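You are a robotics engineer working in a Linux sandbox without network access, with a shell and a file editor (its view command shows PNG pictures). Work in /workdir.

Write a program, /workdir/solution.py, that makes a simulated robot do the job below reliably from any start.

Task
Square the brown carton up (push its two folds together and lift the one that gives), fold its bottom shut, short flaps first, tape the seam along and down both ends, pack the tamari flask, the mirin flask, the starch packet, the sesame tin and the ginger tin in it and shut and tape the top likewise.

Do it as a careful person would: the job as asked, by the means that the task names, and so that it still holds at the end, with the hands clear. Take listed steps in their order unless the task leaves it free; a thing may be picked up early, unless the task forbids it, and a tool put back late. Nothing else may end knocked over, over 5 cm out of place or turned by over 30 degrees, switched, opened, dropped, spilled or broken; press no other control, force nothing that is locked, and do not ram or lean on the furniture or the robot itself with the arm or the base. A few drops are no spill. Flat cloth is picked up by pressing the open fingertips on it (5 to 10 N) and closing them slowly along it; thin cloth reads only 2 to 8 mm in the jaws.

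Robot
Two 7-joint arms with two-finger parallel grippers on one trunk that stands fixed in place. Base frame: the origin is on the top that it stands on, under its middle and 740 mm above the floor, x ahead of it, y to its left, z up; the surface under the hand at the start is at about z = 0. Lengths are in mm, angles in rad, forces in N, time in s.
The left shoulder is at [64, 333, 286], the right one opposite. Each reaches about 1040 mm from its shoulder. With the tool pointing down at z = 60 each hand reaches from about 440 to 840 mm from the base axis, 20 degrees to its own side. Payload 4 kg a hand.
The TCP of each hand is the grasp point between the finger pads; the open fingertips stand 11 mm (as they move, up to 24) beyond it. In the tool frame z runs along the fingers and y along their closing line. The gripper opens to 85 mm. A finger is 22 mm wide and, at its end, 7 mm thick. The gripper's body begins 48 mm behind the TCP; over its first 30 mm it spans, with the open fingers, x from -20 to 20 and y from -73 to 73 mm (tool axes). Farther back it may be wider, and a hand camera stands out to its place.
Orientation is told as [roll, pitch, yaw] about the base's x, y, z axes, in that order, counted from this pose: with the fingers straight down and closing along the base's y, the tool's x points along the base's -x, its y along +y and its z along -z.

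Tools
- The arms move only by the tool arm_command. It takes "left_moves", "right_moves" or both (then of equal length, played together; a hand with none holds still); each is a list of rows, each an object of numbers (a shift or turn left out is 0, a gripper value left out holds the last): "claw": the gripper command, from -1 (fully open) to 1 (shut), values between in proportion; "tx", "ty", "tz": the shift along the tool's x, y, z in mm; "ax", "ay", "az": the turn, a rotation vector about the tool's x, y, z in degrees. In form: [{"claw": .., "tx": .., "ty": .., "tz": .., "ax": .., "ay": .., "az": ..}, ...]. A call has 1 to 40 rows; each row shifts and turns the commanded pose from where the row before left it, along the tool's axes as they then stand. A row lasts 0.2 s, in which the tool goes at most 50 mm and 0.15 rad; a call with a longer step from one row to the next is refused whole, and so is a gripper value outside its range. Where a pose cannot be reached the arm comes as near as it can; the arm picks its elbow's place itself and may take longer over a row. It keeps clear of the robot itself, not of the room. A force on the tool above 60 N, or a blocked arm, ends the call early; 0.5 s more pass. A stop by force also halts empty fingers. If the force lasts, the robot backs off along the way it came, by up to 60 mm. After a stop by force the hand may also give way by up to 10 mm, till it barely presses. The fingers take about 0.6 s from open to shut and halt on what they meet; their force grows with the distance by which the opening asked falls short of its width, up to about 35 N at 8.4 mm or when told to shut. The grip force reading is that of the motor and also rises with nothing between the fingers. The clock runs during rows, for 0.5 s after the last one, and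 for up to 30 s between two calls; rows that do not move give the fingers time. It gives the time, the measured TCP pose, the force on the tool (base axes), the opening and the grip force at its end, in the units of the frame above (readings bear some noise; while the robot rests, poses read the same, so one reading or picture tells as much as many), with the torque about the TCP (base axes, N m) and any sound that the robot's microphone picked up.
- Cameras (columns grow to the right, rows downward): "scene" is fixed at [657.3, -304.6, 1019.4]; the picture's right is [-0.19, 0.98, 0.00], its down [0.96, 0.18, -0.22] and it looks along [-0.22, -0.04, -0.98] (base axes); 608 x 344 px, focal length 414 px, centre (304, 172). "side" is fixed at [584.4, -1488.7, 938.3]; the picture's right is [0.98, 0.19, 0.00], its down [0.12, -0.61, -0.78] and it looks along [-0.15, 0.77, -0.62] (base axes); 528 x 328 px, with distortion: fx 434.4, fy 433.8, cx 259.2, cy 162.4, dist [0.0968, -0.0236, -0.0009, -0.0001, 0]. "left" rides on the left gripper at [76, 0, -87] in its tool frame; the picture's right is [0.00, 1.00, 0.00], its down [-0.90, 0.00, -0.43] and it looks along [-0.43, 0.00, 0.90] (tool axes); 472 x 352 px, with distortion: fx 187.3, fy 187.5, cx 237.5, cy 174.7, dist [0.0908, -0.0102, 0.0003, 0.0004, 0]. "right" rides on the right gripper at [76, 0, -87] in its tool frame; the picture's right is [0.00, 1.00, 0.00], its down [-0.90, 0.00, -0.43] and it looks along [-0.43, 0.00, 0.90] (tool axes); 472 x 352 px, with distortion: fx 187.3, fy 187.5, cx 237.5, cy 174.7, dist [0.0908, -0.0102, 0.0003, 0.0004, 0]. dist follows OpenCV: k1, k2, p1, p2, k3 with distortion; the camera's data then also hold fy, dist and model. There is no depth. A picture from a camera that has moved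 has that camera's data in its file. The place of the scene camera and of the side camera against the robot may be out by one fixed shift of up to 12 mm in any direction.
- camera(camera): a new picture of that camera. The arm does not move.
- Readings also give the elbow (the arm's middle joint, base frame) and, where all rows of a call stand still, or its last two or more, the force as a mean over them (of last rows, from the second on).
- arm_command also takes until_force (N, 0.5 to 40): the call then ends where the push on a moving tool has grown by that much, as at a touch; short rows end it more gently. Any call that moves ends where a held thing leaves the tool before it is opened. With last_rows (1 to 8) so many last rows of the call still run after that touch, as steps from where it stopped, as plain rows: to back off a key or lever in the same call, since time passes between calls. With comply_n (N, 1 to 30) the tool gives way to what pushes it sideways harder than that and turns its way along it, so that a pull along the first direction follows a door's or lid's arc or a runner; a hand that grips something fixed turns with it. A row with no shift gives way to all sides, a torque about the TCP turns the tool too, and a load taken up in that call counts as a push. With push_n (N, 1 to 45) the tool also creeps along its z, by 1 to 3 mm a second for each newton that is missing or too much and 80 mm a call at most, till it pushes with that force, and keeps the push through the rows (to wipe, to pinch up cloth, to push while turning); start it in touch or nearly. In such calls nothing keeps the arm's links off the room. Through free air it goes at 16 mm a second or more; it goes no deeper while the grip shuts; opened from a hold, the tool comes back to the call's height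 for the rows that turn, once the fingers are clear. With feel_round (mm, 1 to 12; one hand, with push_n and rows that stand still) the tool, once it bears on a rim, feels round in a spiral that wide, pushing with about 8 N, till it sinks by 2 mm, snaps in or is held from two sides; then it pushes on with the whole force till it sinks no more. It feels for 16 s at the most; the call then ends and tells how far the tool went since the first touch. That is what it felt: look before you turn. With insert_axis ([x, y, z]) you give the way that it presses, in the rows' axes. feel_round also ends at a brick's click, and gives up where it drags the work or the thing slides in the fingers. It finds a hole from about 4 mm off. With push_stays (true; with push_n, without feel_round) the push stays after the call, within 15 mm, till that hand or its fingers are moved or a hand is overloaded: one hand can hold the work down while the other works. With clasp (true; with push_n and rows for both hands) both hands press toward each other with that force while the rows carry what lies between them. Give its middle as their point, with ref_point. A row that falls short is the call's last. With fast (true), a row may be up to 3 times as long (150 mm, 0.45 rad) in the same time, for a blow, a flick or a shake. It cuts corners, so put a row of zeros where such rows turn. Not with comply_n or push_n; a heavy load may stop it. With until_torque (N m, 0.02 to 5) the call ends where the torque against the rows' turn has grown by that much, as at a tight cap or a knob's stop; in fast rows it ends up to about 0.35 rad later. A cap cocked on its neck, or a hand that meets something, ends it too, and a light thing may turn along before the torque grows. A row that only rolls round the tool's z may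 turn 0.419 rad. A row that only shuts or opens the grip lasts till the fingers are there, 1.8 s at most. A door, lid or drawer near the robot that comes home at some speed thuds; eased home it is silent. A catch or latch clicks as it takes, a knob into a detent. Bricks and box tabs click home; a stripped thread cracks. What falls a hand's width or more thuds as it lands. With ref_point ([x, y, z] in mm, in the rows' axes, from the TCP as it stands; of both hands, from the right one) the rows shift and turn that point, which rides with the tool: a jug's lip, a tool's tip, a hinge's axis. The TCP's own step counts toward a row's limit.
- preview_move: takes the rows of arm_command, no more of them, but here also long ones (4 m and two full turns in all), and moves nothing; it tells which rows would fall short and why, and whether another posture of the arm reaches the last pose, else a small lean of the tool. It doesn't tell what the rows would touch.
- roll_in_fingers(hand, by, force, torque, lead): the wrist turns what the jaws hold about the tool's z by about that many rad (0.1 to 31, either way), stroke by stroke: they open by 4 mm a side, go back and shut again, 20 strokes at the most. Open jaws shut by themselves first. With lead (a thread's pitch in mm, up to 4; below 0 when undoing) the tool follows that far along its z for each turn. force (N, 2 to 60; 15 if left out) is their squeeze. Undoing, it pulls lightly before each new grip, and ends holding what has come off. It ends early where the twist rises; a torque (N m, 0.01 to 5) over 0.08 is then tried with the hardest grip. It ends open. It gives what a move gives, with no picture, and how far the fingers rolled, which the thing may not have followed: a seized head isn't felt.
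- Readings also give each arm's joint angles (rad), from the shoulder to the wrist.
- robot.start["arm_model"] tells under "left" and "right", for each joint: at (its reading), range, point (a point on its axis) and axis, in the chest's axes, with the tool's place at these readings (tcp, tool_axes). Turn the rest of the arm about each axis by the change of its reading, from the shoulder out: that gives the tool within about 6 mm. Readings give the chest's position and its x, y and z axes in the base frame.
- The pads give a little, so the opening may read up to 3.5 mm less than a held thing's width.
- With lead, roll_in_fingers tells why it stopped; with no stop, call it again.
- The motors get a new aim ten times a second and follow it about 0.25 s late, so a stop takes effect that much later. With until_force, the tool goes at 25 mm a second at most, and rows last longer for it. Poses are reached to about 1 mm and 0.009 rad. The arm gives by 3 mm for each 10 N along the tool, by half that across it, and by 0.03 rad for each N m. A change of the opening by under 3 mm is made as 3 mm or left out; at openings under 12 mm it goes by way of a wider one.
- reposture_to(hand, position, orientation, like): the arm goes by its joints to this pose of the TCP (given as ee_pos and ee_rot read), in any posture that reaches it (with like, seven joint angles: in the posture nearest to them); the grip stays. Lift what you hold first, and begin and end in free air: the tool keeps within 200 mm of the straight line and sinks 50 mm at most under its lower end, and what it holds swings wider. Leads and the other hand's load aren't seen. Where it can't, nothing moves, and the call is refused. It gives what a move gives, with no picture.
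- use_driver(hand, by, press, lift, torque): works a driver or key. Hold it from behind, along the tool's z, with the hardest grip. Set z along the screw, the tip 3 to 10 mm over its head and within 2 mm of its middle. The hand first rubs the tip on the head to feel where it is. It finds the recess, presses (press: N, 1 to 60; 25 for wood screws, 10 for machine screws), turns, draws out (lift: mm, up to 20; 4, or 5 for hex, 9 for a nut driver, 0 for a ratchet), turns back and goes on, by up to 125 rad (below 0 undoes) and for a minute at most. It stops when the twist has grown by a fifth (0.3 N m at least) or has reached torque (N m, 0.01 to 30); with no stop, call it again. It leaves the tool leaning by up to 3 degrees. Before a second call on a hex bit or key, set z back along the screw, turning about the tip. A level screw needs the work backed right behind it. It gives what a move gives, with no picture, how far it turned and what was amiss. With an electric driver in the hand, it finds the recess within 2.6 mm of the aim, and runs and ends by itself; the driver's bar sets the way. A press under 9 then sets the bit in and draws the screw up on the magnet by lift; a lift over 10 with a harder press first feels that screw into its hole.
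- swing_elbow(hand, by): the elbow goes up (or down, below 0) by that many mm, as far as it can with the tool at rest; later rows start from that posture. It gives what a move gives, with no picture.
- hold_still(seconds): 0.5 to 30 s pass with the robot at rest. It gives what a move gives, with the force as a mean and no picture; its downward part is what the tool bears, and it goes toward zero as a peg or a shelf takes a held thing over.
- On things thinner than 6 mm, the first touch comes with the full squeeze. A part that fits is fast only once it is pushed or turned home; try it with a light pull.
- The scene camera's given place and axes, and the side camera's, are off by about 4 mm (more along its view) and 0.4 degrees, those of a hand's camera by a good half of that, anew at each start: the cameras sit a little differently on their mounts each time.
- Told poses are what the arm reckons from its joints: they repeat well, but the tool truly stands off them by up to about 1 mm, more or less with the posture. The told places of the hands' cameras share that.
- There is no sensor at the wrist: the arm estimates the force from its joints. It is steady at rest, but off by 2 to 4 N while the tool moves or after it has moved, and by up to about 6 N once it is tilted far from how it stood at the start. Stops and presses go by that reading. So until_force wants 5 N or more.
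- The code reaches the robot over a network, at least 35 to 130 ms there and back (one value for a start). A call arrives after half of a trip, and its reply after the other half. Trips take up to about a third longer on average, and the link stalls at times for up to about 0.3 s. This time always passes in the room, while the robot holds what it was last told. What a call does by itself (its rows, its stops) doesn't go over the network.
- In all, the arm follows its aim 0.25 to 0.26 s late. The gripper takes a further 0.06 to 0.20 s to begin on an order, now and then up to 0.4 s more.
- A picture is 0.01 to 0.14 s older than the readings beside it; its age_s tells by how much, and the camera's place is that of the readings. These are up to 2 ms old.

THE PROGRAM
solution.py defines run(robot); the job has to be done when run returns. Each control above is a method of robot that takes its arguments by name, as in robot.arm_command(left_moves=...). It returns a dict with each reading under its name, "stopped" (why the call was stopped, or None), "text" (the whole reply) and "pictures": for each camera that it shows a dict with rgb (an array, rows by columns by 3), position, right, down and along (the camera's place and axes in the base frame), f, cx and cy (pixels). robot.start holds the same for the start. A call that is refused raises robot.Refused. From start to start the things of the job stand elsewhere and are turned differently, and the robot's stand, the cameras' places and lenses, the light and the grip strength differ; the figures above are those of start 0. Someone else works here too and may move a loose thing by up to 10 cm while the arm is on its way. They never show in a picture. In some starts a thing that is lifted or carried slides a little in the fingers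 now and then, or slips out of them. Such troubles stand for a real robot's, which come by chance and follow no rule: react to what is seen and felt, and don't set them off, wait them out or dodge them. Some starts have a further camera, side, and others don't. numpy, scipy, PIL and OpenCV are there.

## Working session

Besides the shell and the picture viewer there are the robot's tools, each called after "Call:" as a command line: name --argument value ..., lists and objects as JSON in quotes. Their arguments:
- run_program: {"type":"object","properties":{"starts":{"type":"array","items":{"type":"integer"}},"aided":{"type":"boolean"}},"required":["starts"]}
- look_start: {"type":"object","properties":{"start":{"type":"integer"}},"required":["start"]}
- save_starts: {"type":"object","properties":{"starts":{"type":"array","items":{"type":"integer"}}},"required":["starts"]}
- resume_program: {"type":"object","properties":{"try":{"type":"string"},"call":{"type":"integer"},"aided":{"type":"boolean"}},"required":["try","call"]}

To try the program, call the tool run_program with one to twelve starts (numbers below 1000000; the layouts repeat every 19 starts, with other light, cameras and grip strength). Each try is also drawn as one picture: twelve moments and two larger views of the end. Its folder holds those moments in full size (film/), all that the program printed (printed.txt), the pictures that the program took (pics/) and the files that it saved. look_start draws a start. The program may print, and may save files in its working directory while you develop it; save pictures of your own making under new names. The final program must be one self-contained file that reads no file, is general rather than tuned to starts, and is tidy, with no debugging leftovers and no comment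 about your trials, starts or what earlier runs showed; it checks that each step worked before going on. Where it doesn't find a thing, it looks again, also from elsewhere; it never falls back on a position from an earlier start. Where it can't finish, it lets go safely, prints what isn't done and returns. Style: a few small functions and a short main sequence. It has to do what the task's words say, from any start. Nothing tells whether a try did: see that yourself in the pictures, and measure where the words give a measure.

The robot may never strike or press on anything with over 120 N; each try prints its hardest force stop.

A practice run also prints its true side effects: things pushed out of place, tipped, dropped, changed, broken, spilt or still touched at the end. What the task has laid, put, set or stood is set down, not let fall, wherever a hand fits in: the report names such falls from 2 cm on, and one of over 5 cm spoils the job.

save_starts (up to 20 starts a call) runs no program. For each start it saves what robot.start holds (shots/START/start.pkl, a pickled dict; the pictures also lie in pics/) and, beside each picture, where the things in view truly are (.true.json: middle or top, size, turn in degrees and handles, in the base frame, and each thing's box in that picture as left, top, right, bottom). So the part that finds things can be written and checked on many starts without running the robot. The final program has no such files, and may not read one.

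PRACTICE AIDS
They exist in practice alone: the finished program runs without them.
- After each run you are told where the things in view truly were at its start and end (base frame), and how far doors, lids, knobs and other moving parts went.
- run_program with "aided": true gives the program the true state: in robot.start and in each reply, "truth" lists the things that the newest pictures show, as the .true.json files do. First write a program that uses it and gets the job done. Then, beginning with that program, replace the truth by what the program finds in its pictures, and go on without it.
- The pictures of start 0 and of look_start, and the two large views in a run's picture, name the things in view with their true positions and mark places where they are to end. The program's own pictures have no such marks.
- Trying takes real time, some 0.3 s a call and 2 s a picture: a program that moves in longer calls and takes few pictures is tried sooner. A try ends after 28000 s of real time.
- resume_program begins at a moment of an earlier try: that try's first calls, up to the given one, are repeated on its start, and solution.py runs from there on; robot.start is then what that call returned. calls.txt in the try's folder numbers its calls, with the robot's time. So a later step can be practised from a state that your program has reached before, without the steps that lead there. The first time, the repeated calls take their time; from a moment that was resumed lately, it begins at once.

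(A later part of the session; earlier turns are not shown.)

```bash
cd /workdir; ls; cat lib.py; cat dry.py; cat solution.py
```

```text
__pycache__
dry.py
lib.py
mont.py
pics
plan.py
runs
shots
solution.py
start0
util.py
v
"""development helpers"""
import numpy as np, cv2, time, pickle, os
from scipy.spatial.transform import Rotation as Rot
np.set_printoptions(precision=1,suppress=True,linewidth=200)
R0=np.diag([-1.,1,-1]); X,Y,Z=np.eye(3)
HANDS=('left','right')
def unit(v): v=np.asarray(v,float); return v/np.linalg.norm(v)
def pose(p,R=np.eye(3)):
    T=np.eye(4); T[:3,:3]=R; T[:3,3]=p; return T
def shift(*p): return pose(np.ravel(p))
def turn(axis,deg,about=(0,0,0)):
    R=Rot.from_rotvec(unit(axis)*np.radians(deg)).as_matrix(); a=np.asarray(about,float)
    return pose(a-R@a,R)
def aim(p,z,x=None,y=None):
    z=unit(z)
    if x is None: x=np.cross(y,z)
    x=unit(np.asarray(x,float)-z*np.dot(x,z))
    return pose(p,np.column_stack([x,np.cross(z,x),z]))
inv=np.linalg.inv
def at(T,p): return np.asarray(p,float)@T[:3,:3].T+T[:3,3]
def blend(A,B,s):
    rv=Rot.from_matrix(A[:3,:3].T@B[:3,:3]).as_rotvec()
    return pose(A[:3,3]+s*(B[:3,3]-A[:3,3]),A[:3,:3]@Rot.from_rotvec(rv*s).as_matrix())
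def gap(A,B): return np.linalg.norm(A[:3,3]-B[:3,3]), Rot.from_matrix(A[:3,:3].T@B[:3,:3]).magnitude()
def claw_for(w): return float(np.clip(1-2*w/85,-1,1))
TABLE=turn(Z,-45)

class Arm:
    def __init__(s,m,chest=(0,0,286)):
        s.q0=np.array(m['at']); s.rng=np.array(m['range']); s.pt=np.array(m['point'])+chest; s.ax=np.array([unit(a) for a in m['axis']])
        s.T0=aim(np.array(m['tcp'])+chest,m['tool_axes'][2],m['tool_axes'][0])
        s.K=[np.array([[0,-a[2],a[1]],[a[2],0,-a[0]],[-a[1],a[0],0]]) for a in s.ax]
    def fk(s,q):
        R=np.eye(3); t=np.zeros(3); P=[];A=[]
        for i in range(7):
            P.append(R@s.pt[i]+t); A.append(R@s.ax[i]); d=q[i]-s.q0[i]; K=s.K[i]
            Ri=np.eye(3)+np.sin(d)*K+(1-np.cos(d))*K@K
            t=t+R@(s.pt[i]-Ri@s.pt[i]); R=R@Ri
        return pose(t,R)@s.T0,np.array(P),np.array(A)
    def ik(s,T,q,n=60,rest=None):
        q=np.array(q,float)
        for _ in range(n):
            F,P,A=s.fk(q)
            e=np.r_[(T[:3,3]-F[:3,3])/300,Rot.from_matrix(T[:3,:3]@F[:3,:3].T).as_rotvec()]
            if np.abs(e).max()<1e-3: return q,True
            J=np.vstack([np.cross(A,F[:3,3]-P).T/300,A.T])
            free=np.ones(7)
            for k in range(2):
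                Jw=J*free
                d=Jw.T@np.linalg.solve(Jw@Jw.T+1e-3*np.eye(6),e)
                d*=min(1,.4/np.abs(d).max())
                hit=((q+d<s.rng[:,0]+.03)&(d<0))|((q+d>s.rng[:,1]-.03)&(d>0))
                if not hit.any(): break
                free=free*~hit
            q=np.clip(q+d,s.rng[:,0]+.03,s.rng[:,1]-.03)
        return q,False

class Bot:
    def __init__(s,robot):
        s.robot=robot; s.r=robot.start; s.truth={}; s.note(robot.start)
        s.cmd={h:s.tool(h) for h in HANDS}; s.real=type(robot).__name__!='Fake'
        if s.real: s.save('start')
        m=robot.start.get('arm_model') or pickle.load(open('/workdir/shots/0/start.pkl','rb'))['arm_model']
        s.arm={h:Arm(m[h]) for h in HANDS}
    def save(s,n): pickle.dump({k:v for k,v in s.r.items() if k!='pictures'},open(n+'.state','wb'))
    def note(s,r):
        for t in r.get('truth',[]): s.truth[t['name']]=t
        s.fresh={t['name'] for t in r.get('truth',[])}
    def tool(s,h): return pose(s.r[h+'_ee_pos'],Rot.from_euler('xyz',s.r[h+'_ee_rot']).as_matrix()@R0)
    def q(s,h): return np.array(s.r[h+'_joint angles'])
    def force(s,h): return np.array(s.r[h+'_force'])
    def width(s,h): return s.r[h+'_gripper_width']
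    def show(s,tag,hands=HANDS,F=np.eye(4)):
        o=f"[{s.r['t']:.0f}] {tag}:"
        for h in hands:
            d,a=gap(s.tool(h),s.cmd[h])
            o+=f" {h[0].upper()} p{at(inv(F),s.tool(h)[:3,3])} e{d:.1f}/{np.degrees(a):.1f} F{s.force(h)@F[:3,:3]} w{s.width(h):.1f}"
        extra=[l for l in s.r['text'].split('\n') if not l.startswith(('t:','left_','right_','chest','left joints','right joints'))]
        print(o,*[e[:130] for e in extra if 'so far' not in e])
    def move(s,left=None,right=None,step=45,ang=.14,claw=None,wait=0,**kw):
        """left/right: pose or list of poses, played together"""
        paths={h:(p if isinstance(p,list) else [p]) for h,p in zip(HANDS,(left,right)) if p is not None}
        n=max(len(p) for p in paths.values())
        for p in paths.values(): p+= [p[-1]]*(n-len(p))
        seq={h:[s.cmd[h]] for h in paths}
        for i in range(n):
            k=1
            for h in paths:
                d,a=gap(seq[h][-1],paths[h][i]); k=max(k,int(np.ceil(d/step)),int(np.ceil(a/ang)))
            for h in paths:
                A=seq[h][-1]; seq[h]+=[blend(A,paths[h][i],(j+1)/k) for j in range(k)]
        for h in seq: seq[h]+=[seq[h][-1]]*wait
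        N=len(seq[h])-1
        for a in range(0,N,40):
            b=min(N,a+40); args={}
            for h in seq:
                rows=[]
                for A,B in zip(seq[h][a:b],seq[h][a+1:b+1]):
                    D=inv(A)@B; v=np.r_[D[:3,3],np.degrees(Rot.from_matrix(D[:3,:3]).as_rotvec())]
                    rows.append(dict(zip(('tx','ty','tz','ax','ay','az'),map(float,v))))
                if claw and h in claw: rows[0]['claw']=claw_for(claw[h])
                args[h+'_moves']=rows
            s.r=s.robot.arm_command(**args,**kw); s.note(s.r)
            for h in seq: s.cmd[h]=seq[h][b]
            if s.r['stopped'] or any(k in kw for k in ('push_n','comply_n')):
                for h in seq: s.cmd[h]=s.tool(h)
            if s.r['stopped'] and 'blocked' in s.r['stopped']: s.show('BLOCKED'); raise RuntimeError('blocked')
            if s.r['stopped']: return False
            if 'out of reach' in s.r['text']:
                for h in seq: s.cmd[h]=s.tool(h)
                s.show('SHORT'); print([s.q(h).round(2).tolist() for h in seq]); raise RuntimeError('short')
        return True
    def go(s,h,T,w=None,**kw): return s.move(**{h:T},claw=None if w is None else {h:w},**kw)
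    def grip(s,h,w): return s.go(h,s.cmd[h],w)
    def repose(s,h,T,like=None):
        kw={} if like is None else {'like':[float(a) for a in like]}
        s.r=s.robot.reposture_to(hand=h,position=[float(a) for a in T[:3,3]],orientation=[float(a) for a in Rot.from_matrix(T[:3,:3]@R0).as_euler('xyz')],**kw)
        s.cmd[h]=T if not s.r['stopped'] else s.tool(h)
    def pic(s,c,name=None):
        r=s.robot.camera(camera=c); s.note(r); p=r['pictures'][c]
        if name: cv2.imwrite(name+'.png',p['rgb'][:,:,::-1]); pickle.dump(p,open(name+'.pkl','wb'))
        return p
    def carton(s,F=np.eye(4)):
        c=s.truth.get('brown carton',{}); 
        print('   carton',at(inv(F),c.get('centre',[0,0,0])),c.get('size'),'yaw',c.get('yaw'),'tilt',c.get('tilt'),'' if 'brown carton' in s.fresh else 'STALE',
              ' '.join(''.join(w[0] for w in n.split()[2:])+'=%.0f'%t['now'] for n,t in sorted(s.truth.items()) if 'now' in t and 'carton' in n and n in s.fresh))
    def posture(s,h,T,q7=None):
        """elbow-up posture for a pose, by IK from a few seeds"""
        A=s.arm[h]; d=T[:3,3]-300*T[:3,2]-A.pt[1]; head=np.arctan2(d[1],d[0])
        best=None
        for q5 in (0,1.5,-1.5):
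          for q6 in (1.2,-1.):
            for k in ((-2,0,2) if q7 is None else (q7,)):
                q,ok=A.ik(T,[head*(1 if h=='right' else -1),.6,0,1.4,q5,q6,k])
                c=abs(q[2])*2+abs(q[4])*.5+abs(q[6])*.2
                if ok and (best is None or c<best[0]): best=(c,q)
        return None if best is None else best[1]
    def to(s,h,T,q7=None):
        q=s.posture(h,T,q7); s.repose(h,T,q); s.show('repose',[h]); print('    want',None if q is None else q.round(2).tolist(),'got',s.q(h).round(2).tolist())
CAM=pose([76,0,-87],np.array([[0,1,0],[-.902,0,-.431],[-.431,0,.902]]).T)
def look(eye,target,down):
    """tool pose that puts the hand camera at eye, looking at target, picture's down near 'down'"""
    return aim(eye,np.array(target,float)-eye,y=down)@inv(CAM)
def tip(w): return 24-57*(1-np.sqrt(1-((w/2-5)/57)**2))
def flat_frame(b):
    c=b.truth['brown carton inside']
    return pose([*c['top'][:2],0])@turn(Z,c['yaw'])@shift(70,42,0)
ROLLER=np.array([142.,-50.5,0])
def gun_at(F,x,z,alpha):
    """gun pose: roller centre at (x,0,z) of F, nose toward F's +x, handle raised by alpha"""
    return F@shift(x,0,z)@turn(Y,alpha)@aim([0,0,0],-Y,x=X)@shift(-ROLLER)
def gun_hand(x,z,a): return shift(x,-17,z)@turn(Y,-a)@aim([0,0,0],-Z,x=X)
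def gun_in_hand(b,h='right'):
    if not b.real: return gun_hand(-55,0,43)
    b.pic(h); t=b.truth['red tape gun']; c,k=at(inv(b.tool(h)),[t['centre'],t['handles'][0]])
    d=c-k; a=np.degrees(np.arctan2(d[2],d[0])); H=gun_hand(0,0,a); e=-at(H,c)
    print('in hand',e,'angle %.1f'%a,'d',d); return gun_hand(e[0],e[2],a)
import sys,runpy,os
from plan import *
from util import start
# usage: dry.py start | state.pkl
a=sys.argv[1]; st=start(int(a)) if a.isdigit() else pickle.load(open(a,'rb'))
f=Fake(st); os.makedirs('/tmp/dry',exist_ok=True); os.chdir('/tmp/dry')
Bot.pic=lambda *a,**k:None; Bot.carton=lambda *a,**k:None; Bot.show=lambda s,tag,*a,**k:print(tag,end=' ')
try: runpy.run_path('/workdir/solution.py')['run'](f)
except Exception as e:
    import traceback; print('ERR',repr(e),[(l.name,l.lineno) for l in traceback.extract_tb(e.__traceback__)[1:] if 'solution' in l.filename])
finally: pickle.dump(f.log,open('/tmp/dry/log.pkl','wb')); print('t',f.t)
import sys; sys.path.insert(0,'/workdir')
from plan import *
def run(robot):
    b=Bot(robot); C=flat_frame(b); R='right'
    def st(tag,cam='side'): b.show(tag,[R],TABLE); b.pic(cam,tag); b.carton(TABLE)
    T=C@aim([0,0,13+11],-Z,x=X)
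    goto(b,R,shift(0,0,120)@T); b.go(R,shift(0,0,12)@T); b.go(R,shift(0,0,-3)@T,wait=2)
    C2=TABLE@shift(725,-195,0)@turn(Z,-8)
    b.go(R,C2@inv(C)@b.cmd[R],step=10); b.go(R,shift(0,0,150)@b.cmd[R]); b.pic(R); b.carton(TABLE)
    C=flat_frame(b) if b.real else C2
    T=C@aim([0,-120+12,8],[0,1,0],x=X)
    glide(b,R,shift(0,0,100)@T@shift(0,0,-50)); b.go(R,T@shift(0,0,-50),50); b.go(R,T,step=15); b.grip(R,0); st('shut')
    def bend(a): return C@turn(X,-a,[0,-48,7])@inv(C)@T
    a0=0
    for a in (20,45,75):
        b.go(R,[bend(x) for x in np.arange(a0+5,a+1,5)],wait=2); st(f'b{a}'); a0=a
    b.grip(R,30); st('open')
    b.go(R,b.cmd[R]@shift(0,0,-100)); st('free')
    b.go(R,b.cmd[R],wait=30); st('later')
```

```bash
cd /workdir; cat plan.py; cat util.py; cat mont.py
```

```text
"""offline kinematics, clearances, a fake robot and a viewer"""
from lib import *
MODEL=pickle.load(open('/workdir/shots/0/start.pkl','rb'))['arm_model']
ARM={h:Arm(MODEL[h]) for h in HANDS}
SH={'left':np.array([60,330,286.]),'right':np.array([60,-330,286.])}
def wrap(a): return (a+np.pi)%(2*np.pi)-np.pi
def Rz(a): c,s=np.cos(a),np.sin(a); return np.array([[c,-s,0],[s,c,0],[0,0,1]])
def Ry(a): c,s=np.cos(a),np.sin(a); return np.array([[c,0,s],[0,1,0],[-s,0,c]])
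def srs(h,T,swivel=0,flip=1):
    """closed form of the ideal arm"""
    W=T[:3,3]-309.5*T[:3,2]-SH[h]; d=np.linalg.norm(W)
    if not 240<d<734: return None
    n=W/d; up=unit(Z-n*n[2]); side=np.cross(n,up); a=(421**2-314.4**2+d*d)/(2*d)
    E=a*n+np.sqrt(421**2-a*a)*(up*np.cos(swivel)+side*np.sin(swivel))
    q1=np.arctan2(E[1],E[0]); q2=np.arccos(E[2]/421)
    if E[:2]@W[:2]<0: q1=wrap(q1+np.pi); q2=-q2
    R=Rz(q1)@Ry(q2); f=R.T@(W-E); q3=np.arctan2(f[1],f[0]); q4=np.arccos(f[2]/314.4)
    M=(R@Rz(q3)@Ry(q4)).T@T[:3,:3]@np.diag([-1,-1,1.])
    q6=flip*np.arccos(np.clip(M[2,2],-1,1)); q5=np.arctan2(flip*M[1,2],flip*M[0,2]); q7=np.arctan2(flip*M[2,1],-flip*M[2,0])
    g=1 if h=='left' else -1
    return np.array([-g*q1,q2,g*q3,q4,g*q5,q6,g*q7])
def jmargin(h,q):
    r=ARM[h].rng; return np.minimum(q-r[:,0],r[:,1]-q).min()
def seg(a,b,r,n): return [(*(a+(b-a)*s),r) for s in np.linspace(0,1,n)]
def hand_balls(w):
    t=tip(w); o=[]
    for s in (-1,1):
        for x in (-6,6):
            o+=[(x,s*(w/2+3.5),z,4.5) for z in (t-4,t-12,t-20)]+[(x,s*(w/2+8),t-32,8)]
        o+=[(0,s*(w/2+12),t-48,14),(0,s*(w*.3+32),-62,17),(0,s*(w*.15+38),-80,17)]
    o+=[(0,0,-68,21),(0,0,-100,38),(0,0,-135,38),(76,0,-97,24),(50,0,-115,14),(-52,0,-118,24),(55,-25,-175,20),(55,25,-175,20)]
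    return np.array(o,float)
GUN=np.array([(x,-17,0,16) for x in range(-140,-30,20)]+[(38+28*np.cos(a),10+28*np.sin(a),z,25) for a in np.arange(8)*np.pi/4 for z in (-5,5)]+[(x,y,z,12) for x,y in ((142,-50.5),(122,-35),(105,-25)) for z in (-17,0,17)],float)
HELD={'left':None,'right':None}
def hold(h,B,H=None): HELD[h]=None if B is None else np.c_[at(inv(H),B[:,:3]),B[:,3]]
def balls(h,q,w=0):
    T,P,A=ARM[h].fk(q); H=hand_balls(w)
    if HELD[h] is not None: H=np.vstack([H,HELD[h]])
    L=seg(P[1],P[3],50,9)+seg(P[3],P[5],46,7)[1:]+seg(P[5],at(T,[0,0,-160]),42,4)
    L+=[(*(P[k]+s*30*A[k]),42) for k in (3,) for s in (-1,1)]+[(*(P[5]+s*25*A[5]),36) for s in (-1,1)]
    return np.array(L),np.c_[at(T,H[:,:3]),H[:,3]]
def tab(P): return at(inv(TABLE),P)
def boxdist(P,lo,hi):
    d=np.maximum(np.maximum(lo-P,P-hi),-1e9); return np.linalg.norm(np.maximum(d,0),axis=-1)+np.minimum(d.max(-1),0)
FIXED={'wall':([-900,425,-100],[2000,900,2000]),'leaflet':([440,200,0],[1100,430,140]),'leaflet2':([440,260,0],[1100,430,270]),'cups':([-150,110,0],[60,230,110]),'goods':([370,-230,0],[750,170,42])}
MAST=np.array(seg(np.array([0,0,30.]),np.array([0,0,130.]),60,3)+seg(np.array([0,0,130.]),np.array([-100,0,800.]),30,14))
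COL={h:np.array(seg(SH[h]*[1,1,0],SH[h],48,6)) for h in HANDS}
def bb(A,B): return (np.linalg.norm(A[:,None,:3]-B[None,:,:3],axis=2)-A[:,None,3]-B[None,:,3]).min()
def clear(h,q,w=0,extra=None):
    L,H=balls(h,q,w); A=np.vstack([L,H]) if extra is None else np.vstack([L,H,extra]); P=tab(A[:,:3]); o={}
    for n,(lo,hi) in FIXED.items(): o[n]=(boxdist(P,np.array(lo),np.array(hi))-A[:,3]).min()
    big=(A[:,3]>13)&(P[:,1]>-270-A[:,3])
    o['table']=(A[big,2]-A[big,3]).min()
    o['mast']=bb(A,MAST); o['col']=bb(A[9:],COL[h]); o['self']=bb(A[len(L):],L[:8]); o['ocol']=bb(A,COL['left' if h=='right' else 'right'])
    return o
def best(h,T,w=0,q0=None,sw=np.radians([0,15,-15,30,-30,50,-50,70,-70]),skip=(),flips=(1,-1)):
    out=[]
    for s in sw:
        for f in flips:
            q=srs(h,T,s,f)
            if q is None: return None
            m=jmargin(h,q)
            if m<.05: continue
            c=min(v for k,v in clear(h,q,w).items() if k not in skip)
            if q0 is not None: c=min([c]+[v+10 for a in (.25,.5,.75) for k,v in clear(h,q0+(q-q0)*a,w).items() if k not in skip])
            out.append((abs(s)*.5+max(0,.4-m)*3+max(0,50-c)/25+(0 if q0 is None else np.abs(q-q0).sum()*.05),q,m,c))
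    return min(out,key=lambda a:a[0]) if out else None
def view(b,h,eye,target):
    """put the hand camera at eye, any roll"""
    o=[]
    for r in range(0,360,30):
        T=aim(eye,np.array(target,float)-eye,y=[.01,.02,-1])@turn(Z,r)@inv(CAM); k=best(h,T,85,b.q(h))
        if k and k[3]>10: o.append((k[0],r,T,k[1]))
    for c,r,T,q in sorted(o)[:4]:
        try: b.repose(h,T,q); return True
        except b.robot.Refused as e: print('view refused',q.round(2).tolist())
    print('no view'); return False
def goto(b,h,T,w=0):
    k=best(h,T,w,b.q(h),skip=('goods',))
    if k is None: raise RuntimeError('no posture')
    b.repose(h,T,k[1])
    if np.abs(b.q(h)-k[1]).max()>.3 or k[3]<10: print('   goto',h,'want',k[1].round(2).tolist(),'got',b.q(h).round(2).tolist(),'clear %.0f'%k[3])
class Refused(Exception): pass
class Fake:
    Refused=Refused
    def __init__(s,state):
        s.q={h:np.array(state[h+'_joint angles']) for h in HANDS}; s.w={h:state[h+'_gripper_width'] for h in HANDS}; s.t=0; s.n=0
        s.T={h:ARM[h].fk(s.q[h])[0] for h in HANDS}; s.start=dict(s.reply(),arm_model=MODEL,truth=state.get('truth',[]),pictures=state.get('pictures',{})); s.log=[]; s.worst={}
    def reply(s,text=''):
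        r={'t':s.t,'stopped':None,'text':text,'pictures':{}}
        for h in HANDS:
            T=s.T[h]; r.update({h+'_ee_pos':T[:3,3],h+'_ee_rot':Rot.from_matrix(T[:3,:3]@R0).as_euler('xyz'),h+'_force':[0,0,0],h+'_wrist_torque':[0,0,0],h+'_gripper_width':s.w[h],h+'_joint angles':s.q[h]})
        return r
    def check(s,hands):
        for h in hands:
            c=clear(h,s.q[h],s.w[h]); c['joint']=jmargin(h,s.q[h])*100
            c['arms']=bb(*[np.vstack(balls(k,s.q[k],s.w[k])) for k in HANDS])
            for k,v in c.items():
                if v<s.worst.get((h,k),(25,))[0]: s.worst[h,k]=(v,s.q[h].round(2).tolist())
    def report(s):
        if s.worst: print('   !',s.n,'; '.join(f'{h[0]}.{k} {v[0]:.0f}'+(f' {v[1]}' if k=='joint' else '') for (h,k),v in s.worst.items()))
        s.worst={}; s.n+=1; s.log.append((dict(s.q),dict(s.w)))
    def arm_command(s,left_moves=None,right_moves=None,**kw):
        M={h:m for h,m in zip(HANDS,(left_moves,right_moves)) if m}; text=''
        for i in range(len(list(M.values())[0])):
            for h in M:
                r=M[h][i]; g=lambda *k:[r.get(a,0) for a in k]
                s.T[h]=s.T[h]@pose(g('tx','ty','tz'),Rot.from_rotvec(g('ax','ay','az'),degrees=True).as_matrix())
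                if 'claw' in r: s.w[h]=(1-r['claw'])*42.5
                s.q[h],ok=ARM[h].ik(s.T[h],s.q[h],20)
                if not ok: text='out of reach'
            s.check(M); s.t+=.2
        s.t+=.5; s.report(); return s.reply(text)
    def reposture_to(s,hand,position,orientation,like=None):
        T=pose(position,Rot.from_euler('xyz',orientation).as_matrix()@R0); q,ok=ARM[hand].ik(T,s.q[hand] if like is None else like)
        if not ok: raise Refused('no')
        q0=s.q[hand]
        for a in np.linspace(0,1,12): s.q[hand]=q0+(q-q0)*a; s.check([hand])
        s.T[hand]=T; s.t+=4; s.report(); return s.reply()
    def camera(s,camera): return dict(s.reply(),pictures={camera:{'rgb':np.zeros((4,4,3),np.uint8)}})
def draw(q,w,boxes=(),size=520,span=1100,centre=(300,150,250)):
    """top, front and right views in the table frame"""
    S=[(b,(90,90,90)) for b in np.vstack([MAST,*COL.values()])]
    for h,c in zip(HANDS,((255,160,120),(120,160,255))):
        L,H=balls(h,q[h],w[h]); S+=[(b,c) for b in L]+[(b,tuple(k*.6 for k in c)) for b in H]
    out=[]; k=size/span
    for e1,e2 in ((X,Y),(X,Z),(Y,Z)):
        im=np.full((size,size,3),255,np.uint8); px=lambda P:(int(size/2+k*(P-centre)@e1),int(size/2-k*(P-centre)@e2))
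        for b,c in sorted(S,key=lambda a:tab(a[0][:3])@np.cross(e1,e2)):
            cv2.circle(im,px(tab(b[:3])),int(b[3]*k),c,-1); cv2.circle(im,px(tab(b[:3])),int(b[3]*k),(60,60,60),1)
        for T,lo,hi in [(TABLE,*v) for v in FIXED.values()]+[(TABLE,(-900,-250,-20),(2000,425,0))]+list(boxes):
            C=tab(at(T,[[(lo,hi)[i>>a&1][a] for a in range(3)] for i in range(8)]))
            for i in range(8):
                for a in range(3):
                    if not i>>a&1: cv2.line(im,px(C[i]),px(C[i|1<<a]),(0,140,0),1)
        out.append(im)
    return np.hstack(out)
def glide(b,h,T,w=0,q=None):
    """follow the tool path of a straight joint move"""
    if q is None:
        k=best(h,T,w,b.q(h),skip=('goods',),flips=(np.sign(b.q(h)[5]),))
        if k is None: raise RuntimeError('no posture')
        q=k[1]
    q,ok=ARM[h].ik(T,q); q0=b.q(h); n=int(np.abs(q-q0).max()/.07)+1
    b.go(h,[ARM[h].fk(q0+(q-q0)*(i+1)/n)[0] for i in range(n-1)]+[T])
    if np.abs(b.q(h)-q).max()>.3: print('   glide',h,'want',q.round(2).tolist(),'got',b.q(h).round(2).tolist())
import pickle, json, cv2, numpy as np
def start(s): return pickle.load(open(f'/workdir/shots/{s}/start.pkl','rb'))
def truth(s):
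    T={}
    for c in ('scene','side','left','right'):
        try:
            for t in json.load(open(f'/workdir/shots/{s}/pics/000_{c}.true.json'))['things']: T[t['name']]=t
        except FileNotFoundError: pass
    return T
def project(p,P):
    P=np.asarray(P,float)-np.asarray(p['position'])
    z=P@np.asarray(p['along']); z=np.where(z<1,np.nan,z)
    x=P@np.asarray(p['right'])/z; y=P@np.asarray(p['down'])/z
    if 'dist' in p:
        k1,k2,p1,p2,k3=p['dist']; r=x*x+y*y
        bad=r>4
        g=1+k1*r+k2*r*r+k3*r**3
        x,y=x*g+2*p1*x*y+p2*(r+2*x*x), y*g+p1*(r+2*y*y)+2*p2*x*y
        x=np.where(bad,np.nan,x)
    return np.stack([p['f']*x+p['cx'],p.get('fy',p['f'])*y+p['cy']],-1)
def ortho(p,x0,x1,y0,y1,z=0,res=2):
    xs=np.arange(x1,x0,-res); ys=np.arange(y1,y0,-res)
    X,Y=np.meshgrid(xs,ys,indexing='ij')
    uv=np.nan_to_num(project(p,np.stack([X,Y,np.full_like(X,z)],-1)),nan=-10).astype(np.float32)
    return cv2.remap(p['rgb'],uv[...,0],uv[...,1],cv2.INTER_CUBIC)
def loadpic(path):
    p=json.load(open(path.replace('.png','.json'))); p['rgb']=cv2.imread(path)[:,:,::-1].copy(); return p
def rect(p,T,x0,x1,y0,y1,res=1,z=0):
    """plane z of frame T, x to the right, y up"""
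    xs=np.arange(x0,x1,res); ys=np.arange(y1,y0,-res)
    Xg,Yg=np.meshgrid(xs,ys)
    P=np.stack([Xg,Yg,np.full_like(Xg,z,dtype=float)],-1)@T[:3,:3].T+T[:3,3]
    uv=np.nan_to_num(project(p,P),nan=-10).astype(np.float32)
    return cv2.remap(p['rgb'],uv[...,0],uv[...,1],cv2.INTER_CUBIC)[:,:,::-1].copy()
def grid(im,x0,x1,y0,y1,res,step=20):
    o=im.copy()
    for x in np.arange(np.ceil(x0/step)*step,x1,step):
        c=int(round((x-x0)/res)); cv2.line(o,(c,0),(c,im.shape[0]),(0,255,0),1)
    for y in np.arange(np.ceil(y0/step)*step,y1,step):
        r=int(round((y1-y)/res)); cv2.line(o,(0,r),(im.shape[1],r),(0,255,0),1)
    im=cv2.addWeighted(im,.7,o,.3,0)
    for x in np.arange(np.ceil(x0/step)*step,x1,step): cv2.putText(im,'%d'%x,(int((x-x0)/res),10),0,.35,(255,0,0),1)
    for y in np.arange(np.ceil(y0/step)*step,y1,step): cv2.putText(im,'%d'%y,(0,int((y1-y)/res)),0,.35,(255,0,0),1)
    return im
def pk(path): return pickle.load(open(path,'rb'))
import sys, cv2, numpy as np
# usage: mont.py out scale cols files...
out,k,cols=sys.argv[1],float(sys.argv[2]),int(sys.argv[3])
ims=[]
for f in sys.argv[4:]:
    box=None
    if ':' in f: f,b=f.split(':'); box=list(map(int,b.split(',')))
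    im=cv2.imread(f)
    if box: im=im[box[1]:box[3],box[0]:box[2]]
    im=cv2.resize(im,None,fx=k,fy=k,interpolation=cv2.INTER_CUBIC if k>=1 else cv2.INTER_AREA)
    cv2.putText(im,f.split('/')[-1][:-4],(3,14),0,.5,(0,255,0),1); ims.append(im)
H=max(i.shape[0] for i in ims); W=max(i.shape[1] for i in ims)
ims=[cv2.copyMakeBorder(i,0,H-i.shape[0],0,W-i.shape[1],0) for i in ims]
while len(ims)%cols: ims.append(np.zeros_like(ims[0]))
cv2.imwrite(out,np.vstack([np.hstack(ims[i:i+cols]) for i in range(0,len(ims),cols)]))
```

```bash
cd /workdir; sed -i "s/^a=sys.argv\[1\]; st=start(int(a)) if a.isdigit()/a=sys.argv[1]; st=dict(start(int(a)),truth=list(truth(int(a)).values())) if a.isdigit()/; s/^from util import start/from util import start,truth/" dry.py; python dry.py 3
```

```text
   ! 1 r.goods -16
   ! 2 r.goods -23
   ! 3 r.goods -23
   ! 4 r.goods 6
   ! 5 r.goods 22
   glide right want [-2.0, 1.57, -0.82, 1.07, -0.33, 1.69, 0.65] got [-1.88, 1.46, -0.48, 1.08, -0.6, 1.79, 0.84]
   ! 6 r.joint 22 [-1.84, 1.68, -0.44, 0.88, -0.56, 1.82, 0.9]
shut b20 b45    ! 11 r.goods 14
b75    ! 12 r.goods 6
open free later t 31.99999999999994
```

View /workdir/start0/pics/000_scene.png

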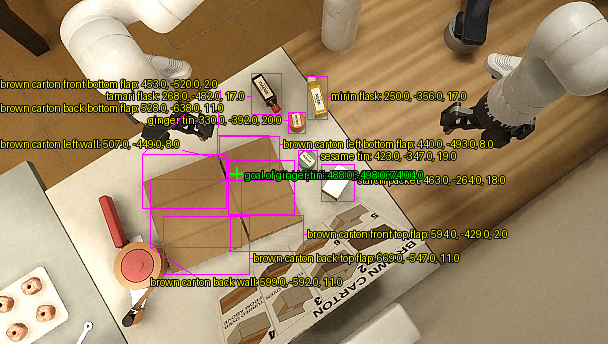

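Call:
run_program --starts '[3]' --aided true

```text
start 3: the program ran to its end; ended at 38 s after 23 calls; force stops 0; side effects: none; picture: runs/026_start3/film.png
truly, at the start (base frame, mm): brown carton middle [422.0, -502.0, 2.0], turned -53.0 degrees; tamari flask middle [211.0, -491.0, 17.0], turned -105.0 degrees; brown carton inside top [389.0, -527.0, 74.0], turned -53.0 degrees; mirin flask middle [281.0, -375.0, 17.0], turned -45.0 degrees; starch packet middle [331.0, -287.0, 18.0], turned 30.0 degrees; sesame tin middle [398.0, -211.0, 19.0], turned -22.0 degrees; ginger tin middle [503.0, -323.0, 20.0], turned -163.0 degrees; brown carton left wall middle [404.0, -478.0, 8.0], turned to 2.0 degrees (shut 90.0, open 0.0); brown carton left bottom flap middle [340.0, -526.0, 8.0], turned to 0.0 degrees (shut 90.0, open 0.0); brown carton left top flap middle [468.0, -430.0, 8.0], turned to 0.0 degrees (shut 90.0, open 0.0); brown carton front bottom flap middle [355.0, -552.0, 2.0], turned to 0.0 degrees (shut 90.0, open 0.0); brown carton front top flap middle [490.0, -452.0, 2.0], turned to 0.0 degrees (shut 90.0, open 0.0); brown carton back wall middle [506.0, -614.0, 11.0], turned to 178.0 degrees (shut 90.0, open 0.0); brown carton back bottom flap middle [439.0, -664.0, 11.0], turned to 0.0 degrees (shut 90.0, open 0.0); brown carton back top flap middle [573.0, -564.0, 11.0], turned to 0.0 degrees (shut 90.0, open 0.0); brown carton right wall middle [524.0, -639.0, 4.0], turned to 2.0 degrees (shut 90.0, open 0.0)
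truly, at the end (base frame, mm): brown carton middle [366.0, -572.0, 2.0], turned -53.0 degrees; tamari flask middle [211.0, -491.0, 17.0], turned -105.0 degrees; brown carton inside top [333.0, -597.0, 74.0], turned -53.0 degrees; mirin flask middle [281.0, -375.0, 17.0], turned -45.0 degrees; starch packet middle [331.0, -287.0, 18.0], turned 30.0 degrees; sesame tin middle [398.0, -211.0, 19.0], turned -22.0 degrees; ginger tin middle [503.0, -323.0, 20.0], turned -163.0 degrees; brown carton back bottom flap middle [383.0, -734.0, 10.0], turned to 1.1 degrees (shut 90.0, open 0.0); brown carton front bottom flap middle [299.0, -622.0, 2.0], turned to 0.4 degrees (shut 90.0, open 0.0); brown carton left bottom flap middle [284.0, -596.0, 9.0], turned to -0.1 degrees (shut 90.0, open 0.0); brown carton right bottom flap middle [404.0, -756.0, 4.0], turned to -0.6 degrees (shut 90.0, open 0.0); brown carton back wall middle [450.0, -684.0, 11.0], turned to 178.0 degrees (shut 90.0, open 0.0); brown carton left wall middle [348.0, -548.0, 8.0], turned to 2.0 degrees (shut 90.0, open 0.0); brown carton right wall middle [468.0, -708.0, 4.0], turned to 2.0 degrees (shut 90.0, open 0.0); brown carton back top flap middle [517.0, -634.0, 11.0], turned to -0.9 degrees (shut 90.0, open 0.0); brown carton front top flap middle [433.0, -522.0, 2.0], turned to 1.0 degrees (shut 90.0, open 0.0)
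truly, parts that move: brown carton left wall turns from 90 (shut) to 0 (open) degrees: 2 at the start, 2 to 2 on the way, 2 at the end; brown carton left bottom flap turns from 90 (shut) to 0 (open) degrees: 0 at the start, -12.4 to 0 on the way, -0.1 at the end; brown carton left top flap turns from 90 (shut) to 0 (open) degrees: 0 at the start, 0 to 0 on the way, 0 at the end; brown carton front bottom flap turns from 90 (shut) to 0 (open) degrees: 0 at the start, 0 to 13.4 on the way, 0.4 at the end; brown carton front top flap turns from 90 (shut) to 0 (open) degrees: 0 at the start, 0 to 4.5 on the way, 1 at the end; brown carton back wall turns from 90 (shut) to 0 (open) degrees: 178 at the start, 178 to 178 on the way, 178 at the end; brown carton back bottom flap turns from 90 (shut) to 0 (open) degrees: 0 at the start, -9.2 to 2.2 on the way, 1.1 at the end; brown carton back top flap turns from 90 (shut) to 0 (open) degrees: 0 at the start, -3.6 to 0 on the way, -0.9 at the end
   carton [ 655.5 -184.6    2. ] [200.0, 96.0, 4.0] yaw -54.0 tilt 0  bbf=0 btf=0 bw=178 fbf=0 ftf=0 lbf=0 ltf=0 lw=2 rw=2
   glide right want [-2.02, 1.56, -0.82, 1.1, -0.33, 1.66, 0.65] got [-1.89, 1.45, -0.46, 1.11, -0.62, 1.78, 0.87]
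[22] shut: R p[ 707.5 -301.5    8.6] e1.2/0.2 F[ 0.2 -1.5 -0.6] w9.6
   carton [ 655.5 -184.6    3. ] [200.0, 96.0, 4.0] yaw -54.0 tilt 1  bbf=2 btf=0 bw=178 fbf=2 ftf=0 lbf=-2 lw=2 rbf=-2 rw=2
[24] b20: R p[ 708.3 -298.8   30.1] e1.7/1.5 F[-0.5 -1.1  3. ] w11.2
   carton [ 656.2 -182.4    7. ] [200.0, 96.0, 4.0] yaw -54.0 tilt 5  bbf=-6 btf=-3 bw=178 fbf=10 ftf=3 lbf=-9 lw=2 rbf=-2 rw=2
[26] b45: R p[ 710.3 -284.5   52. ] e1.9/1.6 F[ 0.4 -1.4  3. ] w20.0
   carton [ 658.3 -170.4   15. ] [200.0, 96.0, 4.0] yaw -54.0 tilt 9  bbf=-8 btf=-4 bw=178 fbf=12 ftf=4 lbf=-11 lw=2 rbf=-2 rw=2
[28] b75: R p[ 716.1 -258.4   68. ] e3.1/1.6 F[-0.7 -0.3  2.7] w29.6
   carton [ 662.6 -149.2   19. ] [200.0, 96.0, 4.0] yaw -53.0 tilt 11  bbf=-9 btf=-4 bw=178 fbf=13 ftf=4 lbf=-12 lw=2 rbf=-2 rw=2
[30] open: R p[ 715.1 -257.7   65.8] e0.6/0.2 F[ 1.1  0.  -0.5] w30.4
   carton [ 663.3 -145.7    2. ] [200.0, 96.0, 4.0] yaw -53.0 tilt 0  bbf=1 btf=-1 bw=178 fbf=0 ftf=1 lbf=-0 lw=2 rbf=-1 rw=2
[31] free: R p[ 710.4 -282.8  162.7] e1.1/0.3 F[ 1.8  1.1 -0.9] w30.4
   carton [ 663.3 -145.7    2. ] [200.0, 96.0, 4.0] yaw -53.0 tilt 0  bbf=1 btf=-1 bw=178 fbf=0 ftf=1 lbf=-0 lw=2 rbf=-1 rw=2
[38] later: R p[ 710.4 -283.1  162.1] e0.7/0.2 F[ 1.5  0.9 -0.8] w30.4
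   carton [ 663.3 -145.7    2. ] [200.0, 96.0, 4.0] yaw -53.0 tilt 0  bbf=1 btf=-1 bw=178 fbf=0 ftf=1 lbf=-0 lw=2 rbf=-1 rw=2
```

```bash
cd /workdir; ls runs; ls runs/008*; for r in 005 006 007 008; do echo == $r; cut -c1-200 runs/$r*/printed.txt | tail -22; done
```

```text
002_start1
003_start1
004_start1
005_start1
006_start1
007_start9
008_start7
009_start7
010_start7
011_start9
012_start9
013_start9
014_start1
015_start1
016_start1
017_start1
018_start1
019_start1
020_start1
021_start1
022_start1
023_start1
024_start1
025_start1
026_start3
a.pkl
a.png
b.pkl
b.png
c.pkl
c.png
calls.txt
d.pkl
d.png
film
film.png
pics
printed.txt
solution.py
== 005
[12] repose: R p[ 623.  -788.4  145.7] e0.3/0.3 F[-1.  -0.4 -0.2] w85.1  
    want [-0.66, 0.97, 0.09, 0.86, -0.11, 1.08, 1.7] got [-0.67, 0.97, 0.07, 0.86, -0.08, 1.08, 1.68]
[14] at: L p[372.3 -53.7 338. ] e0.2/0.0 F[-0.2 -0.2  0. ] w85.1 R p[ 646.8 -805.8   29.9] e1.2/0.4 F[-0.2  0.1 -0.1] w55.3  
[16] shut: L p[372.3 -53.8 337.9] e0.1/0.0 F[-0.1 -0.2 -0.3] w85.1 R p[ 647.8 -804.7   33.3] e4.4/0.3 F[0.2 1.6 4.5] w21.6  
[19] SHORT: L p[372.4 -53.8 337.9] e0.0/0.0 F[-0.2  0.  -0.4] w85.1 R p[ 646.6 -804.9  270.5] e0.0/0.0 F[-0.1  1.  -5.4] w22.0  ['right hand out of reach, approached as far as the arm can: row 10 (row
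[[-0.68, 1.16, 0.08, 0.04, -0.08, 1.7, 1.65]]
Traceback (most recent call last):
  File "solution.py", line 12, in run
    b.go('right',shift(0,0,250)@G,step=25); b.show('up'); print(b.r['right_wrist_torque'])
    ~~~~^^^^^^^^^^^^^^^^^^^^^^^^^^^^^^^^^^
  File "/workdir/lib.py", line 110, in go
    def go(s,h,T,w=None,**kw): return s.move(**{h:T},claw=None if w is None else {h:w},**kw)
                                      ~~~~~~^^^^^^^^^^^^^^^^^^^^^^^^^^^^^^^^^^^^^^^^^^^^^^^^
  File "/workdir/lib.py", line 108, in move
    s.show('SHORT'); print([s.q(h).round(2).tolist() for h in seq]); raise RuntimeError('short')
                                                                     ^^^^^^^^^^^^^^^^^^^^^^^^^^^
RuntimeError: short
== 006
{'name': 'red tape gun', 'centre': [693.0, -730.0, 215.0], 'size': [307.0, 125.0, 58.0], 'yaw': 46.0, 'tilt': 37, 'foot_top_z': [93.0, 338.0], 'handles': [[653.0, -796.0, 271.0]]}
[[0.987, 0.156, 0.028, -86.18], [0.158, -0.956, -0.247, -18.581], [-0.012, 0.248, -0.969, 55.7], [0.0, 0.0, 0.0, 1.0]]
[23] gun: L p[372.4 -53.8 337.8] e0.1/0.0 F[ 0.  -0.3  0.1] w85.1 R p[ 448.  -414.9  308.5] e3.1/1.0 F[-0.1 -0.5 -5.2] w22.0  
[ 415. -195.  250.]
[28] repose: L p[ 415.3 -152.5  297.1] e0.4/0.1 F[-1.6 -2.6  2. ] w85.1  
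    want [0.74, 0.59, -0.21, 1.13, -0.04, 1.24, 0.67] got [0.74, 0.59, -0.21, 1.12, -0.04, 1.25, 0.67]
{'name': 'red tape gun', 'centre': [435.0, -339.0, 242.0], 'size': [307.0, 125.0, 58.0], 'yaw': 87.0, 'tilt': 43, 'foot_top_z': [107.0, 376.0], 'handles': [[448.0, -409.0, 305.0]]}
[31] repose: L p[ 414.8 -119.8  264.1] e0.5/0.3 F[-0.5 -2.7 -0.5] w85.1  
    want [0.57, 0.42, -0.08, 1.7, -0.77, 0.75, 1.45] got [0.55, 0.42, -0.12, 1.7, -0.74, 0.74, 1.42]
{'name': 'red tape gun', 'centre': [435.0, -339.0, 242.0], 'size': [307.0, 125.0, 58.0], 'yaw': 87.0, 'tilt': 43, 'foot_top_z': [107.0, 376.0], 'handles': [[448.0, -409.0, 305.0]]}
[40] repose: L p[ 415.2 -179.5  313.7] e0.3/0.2 F[ 1.2 -0.6 -0.8] w85.1  
    want [0.62, 0.44, 0.01, 1.74, -1.3, 0.78, -1.27] got [0.64, 0.44, 0.03, 1.74, -1.31, 0.78, -1.26]
{'name': 'red tape gun', 'centre': [435.0, -339.0, 242.0], 'size': [307.0, 125.0, 58.0], 'yaw': 87.0, 'tilt': 43, 'foot_top_z': [107.0, 376.0], 'handles': [[448.0, -409.0, 305.0]]}
== 007
[8] repose: R p[ 559.9 -600.   200.2] e0.2/0.3 F[ 0.9  0.7 -0.1] w85.1  
    want [-0.51, 0.58, -0.04, 1.43, 0.05, 0.95, 0.17] got [-0.5, 0.58, -0.02, 1.43, 0.04, 0.96, 0.18]
{'name': 'red tape gun', 'centre': [639.0, -713.0, 29.0], 'size': [307.0, 125.0, 58.0], 'yaw': 46.0, 'tilt': 0, 'foot_top_z': [0.0, 58.0], 'handles': [[587.0, -792.0, 29.0]]}
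[ 754.5 -643.8   29. ]
[11] at: R p[ 681.2 -621.9   78.6] e0.6/0.2 F[ 0.4  1.7 -1.3] w0.0  
[14] at: R p[ 687.5 -602.9   34.3] e0.3/0.2 F[ 0.7 -0.3  0.3] w0.0  
[18] at: R p[ 661.3 -573.9   33.4] e4.5/0.3 F[-1.8 -0.2  7.3] w0.0  
[22] at: R p[ 754.5 -539.5   29. ] e0.1/0.2 F[ 1.5 -1.8  0.8] w0.0  
== 008
[26] repose: R p[ 313.2 -789.8   20.2] e0.2/0.3 F[-1.7 -0.7 -0.9] w85.1  
    want [-1.46, 1.44, 0.07, 0.79, -0.84, 1.81, 2.51] got [-1.48, 1.44, 0.01, 0.79, -0.79, 1.8, 2.48]
Traceback (most recent call last):
  File "solution.py", line 18, in run
    b.to('right',T); b.pic('right','e')
    ~~~~^^^^^^^^^^^
  File "/workdir/lib.py", line 136, in to
    q=s.posture(h,T,q7); s.repose(h,T,q); s.show('repose',[h]); print('    want',None if q is None else q.round(2).tolist(),'got',s.q(h).round(2).tolist())
                         ~~~~~~~~^^^^^^^
  File "/workdir/lib.py", line 114, in repose
    s.r=s.robot.reposture_to(hand=h,position=[float(a) for a in T[:3,3]],orientation=[float(a) for a in Rot.from_matrix(T[:3,:3]@R0).as_euler('xyz')],**kw)
        ~~~~~~~~~~~~~~~~~~~~^^^^^^^^^^^^^^^^^^^^^^^^^^^^^^^^^^^^^^^^^^^^^^^^^^^^^^^^^^^^^^^^^^^^^^^^^^^^^^^^^^^^^^^^^^^^^^^^^^^^^^^^^^^^^^^^^^^^^^^^^^^^^^^
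Refused: it found no way there; nothing moved
```

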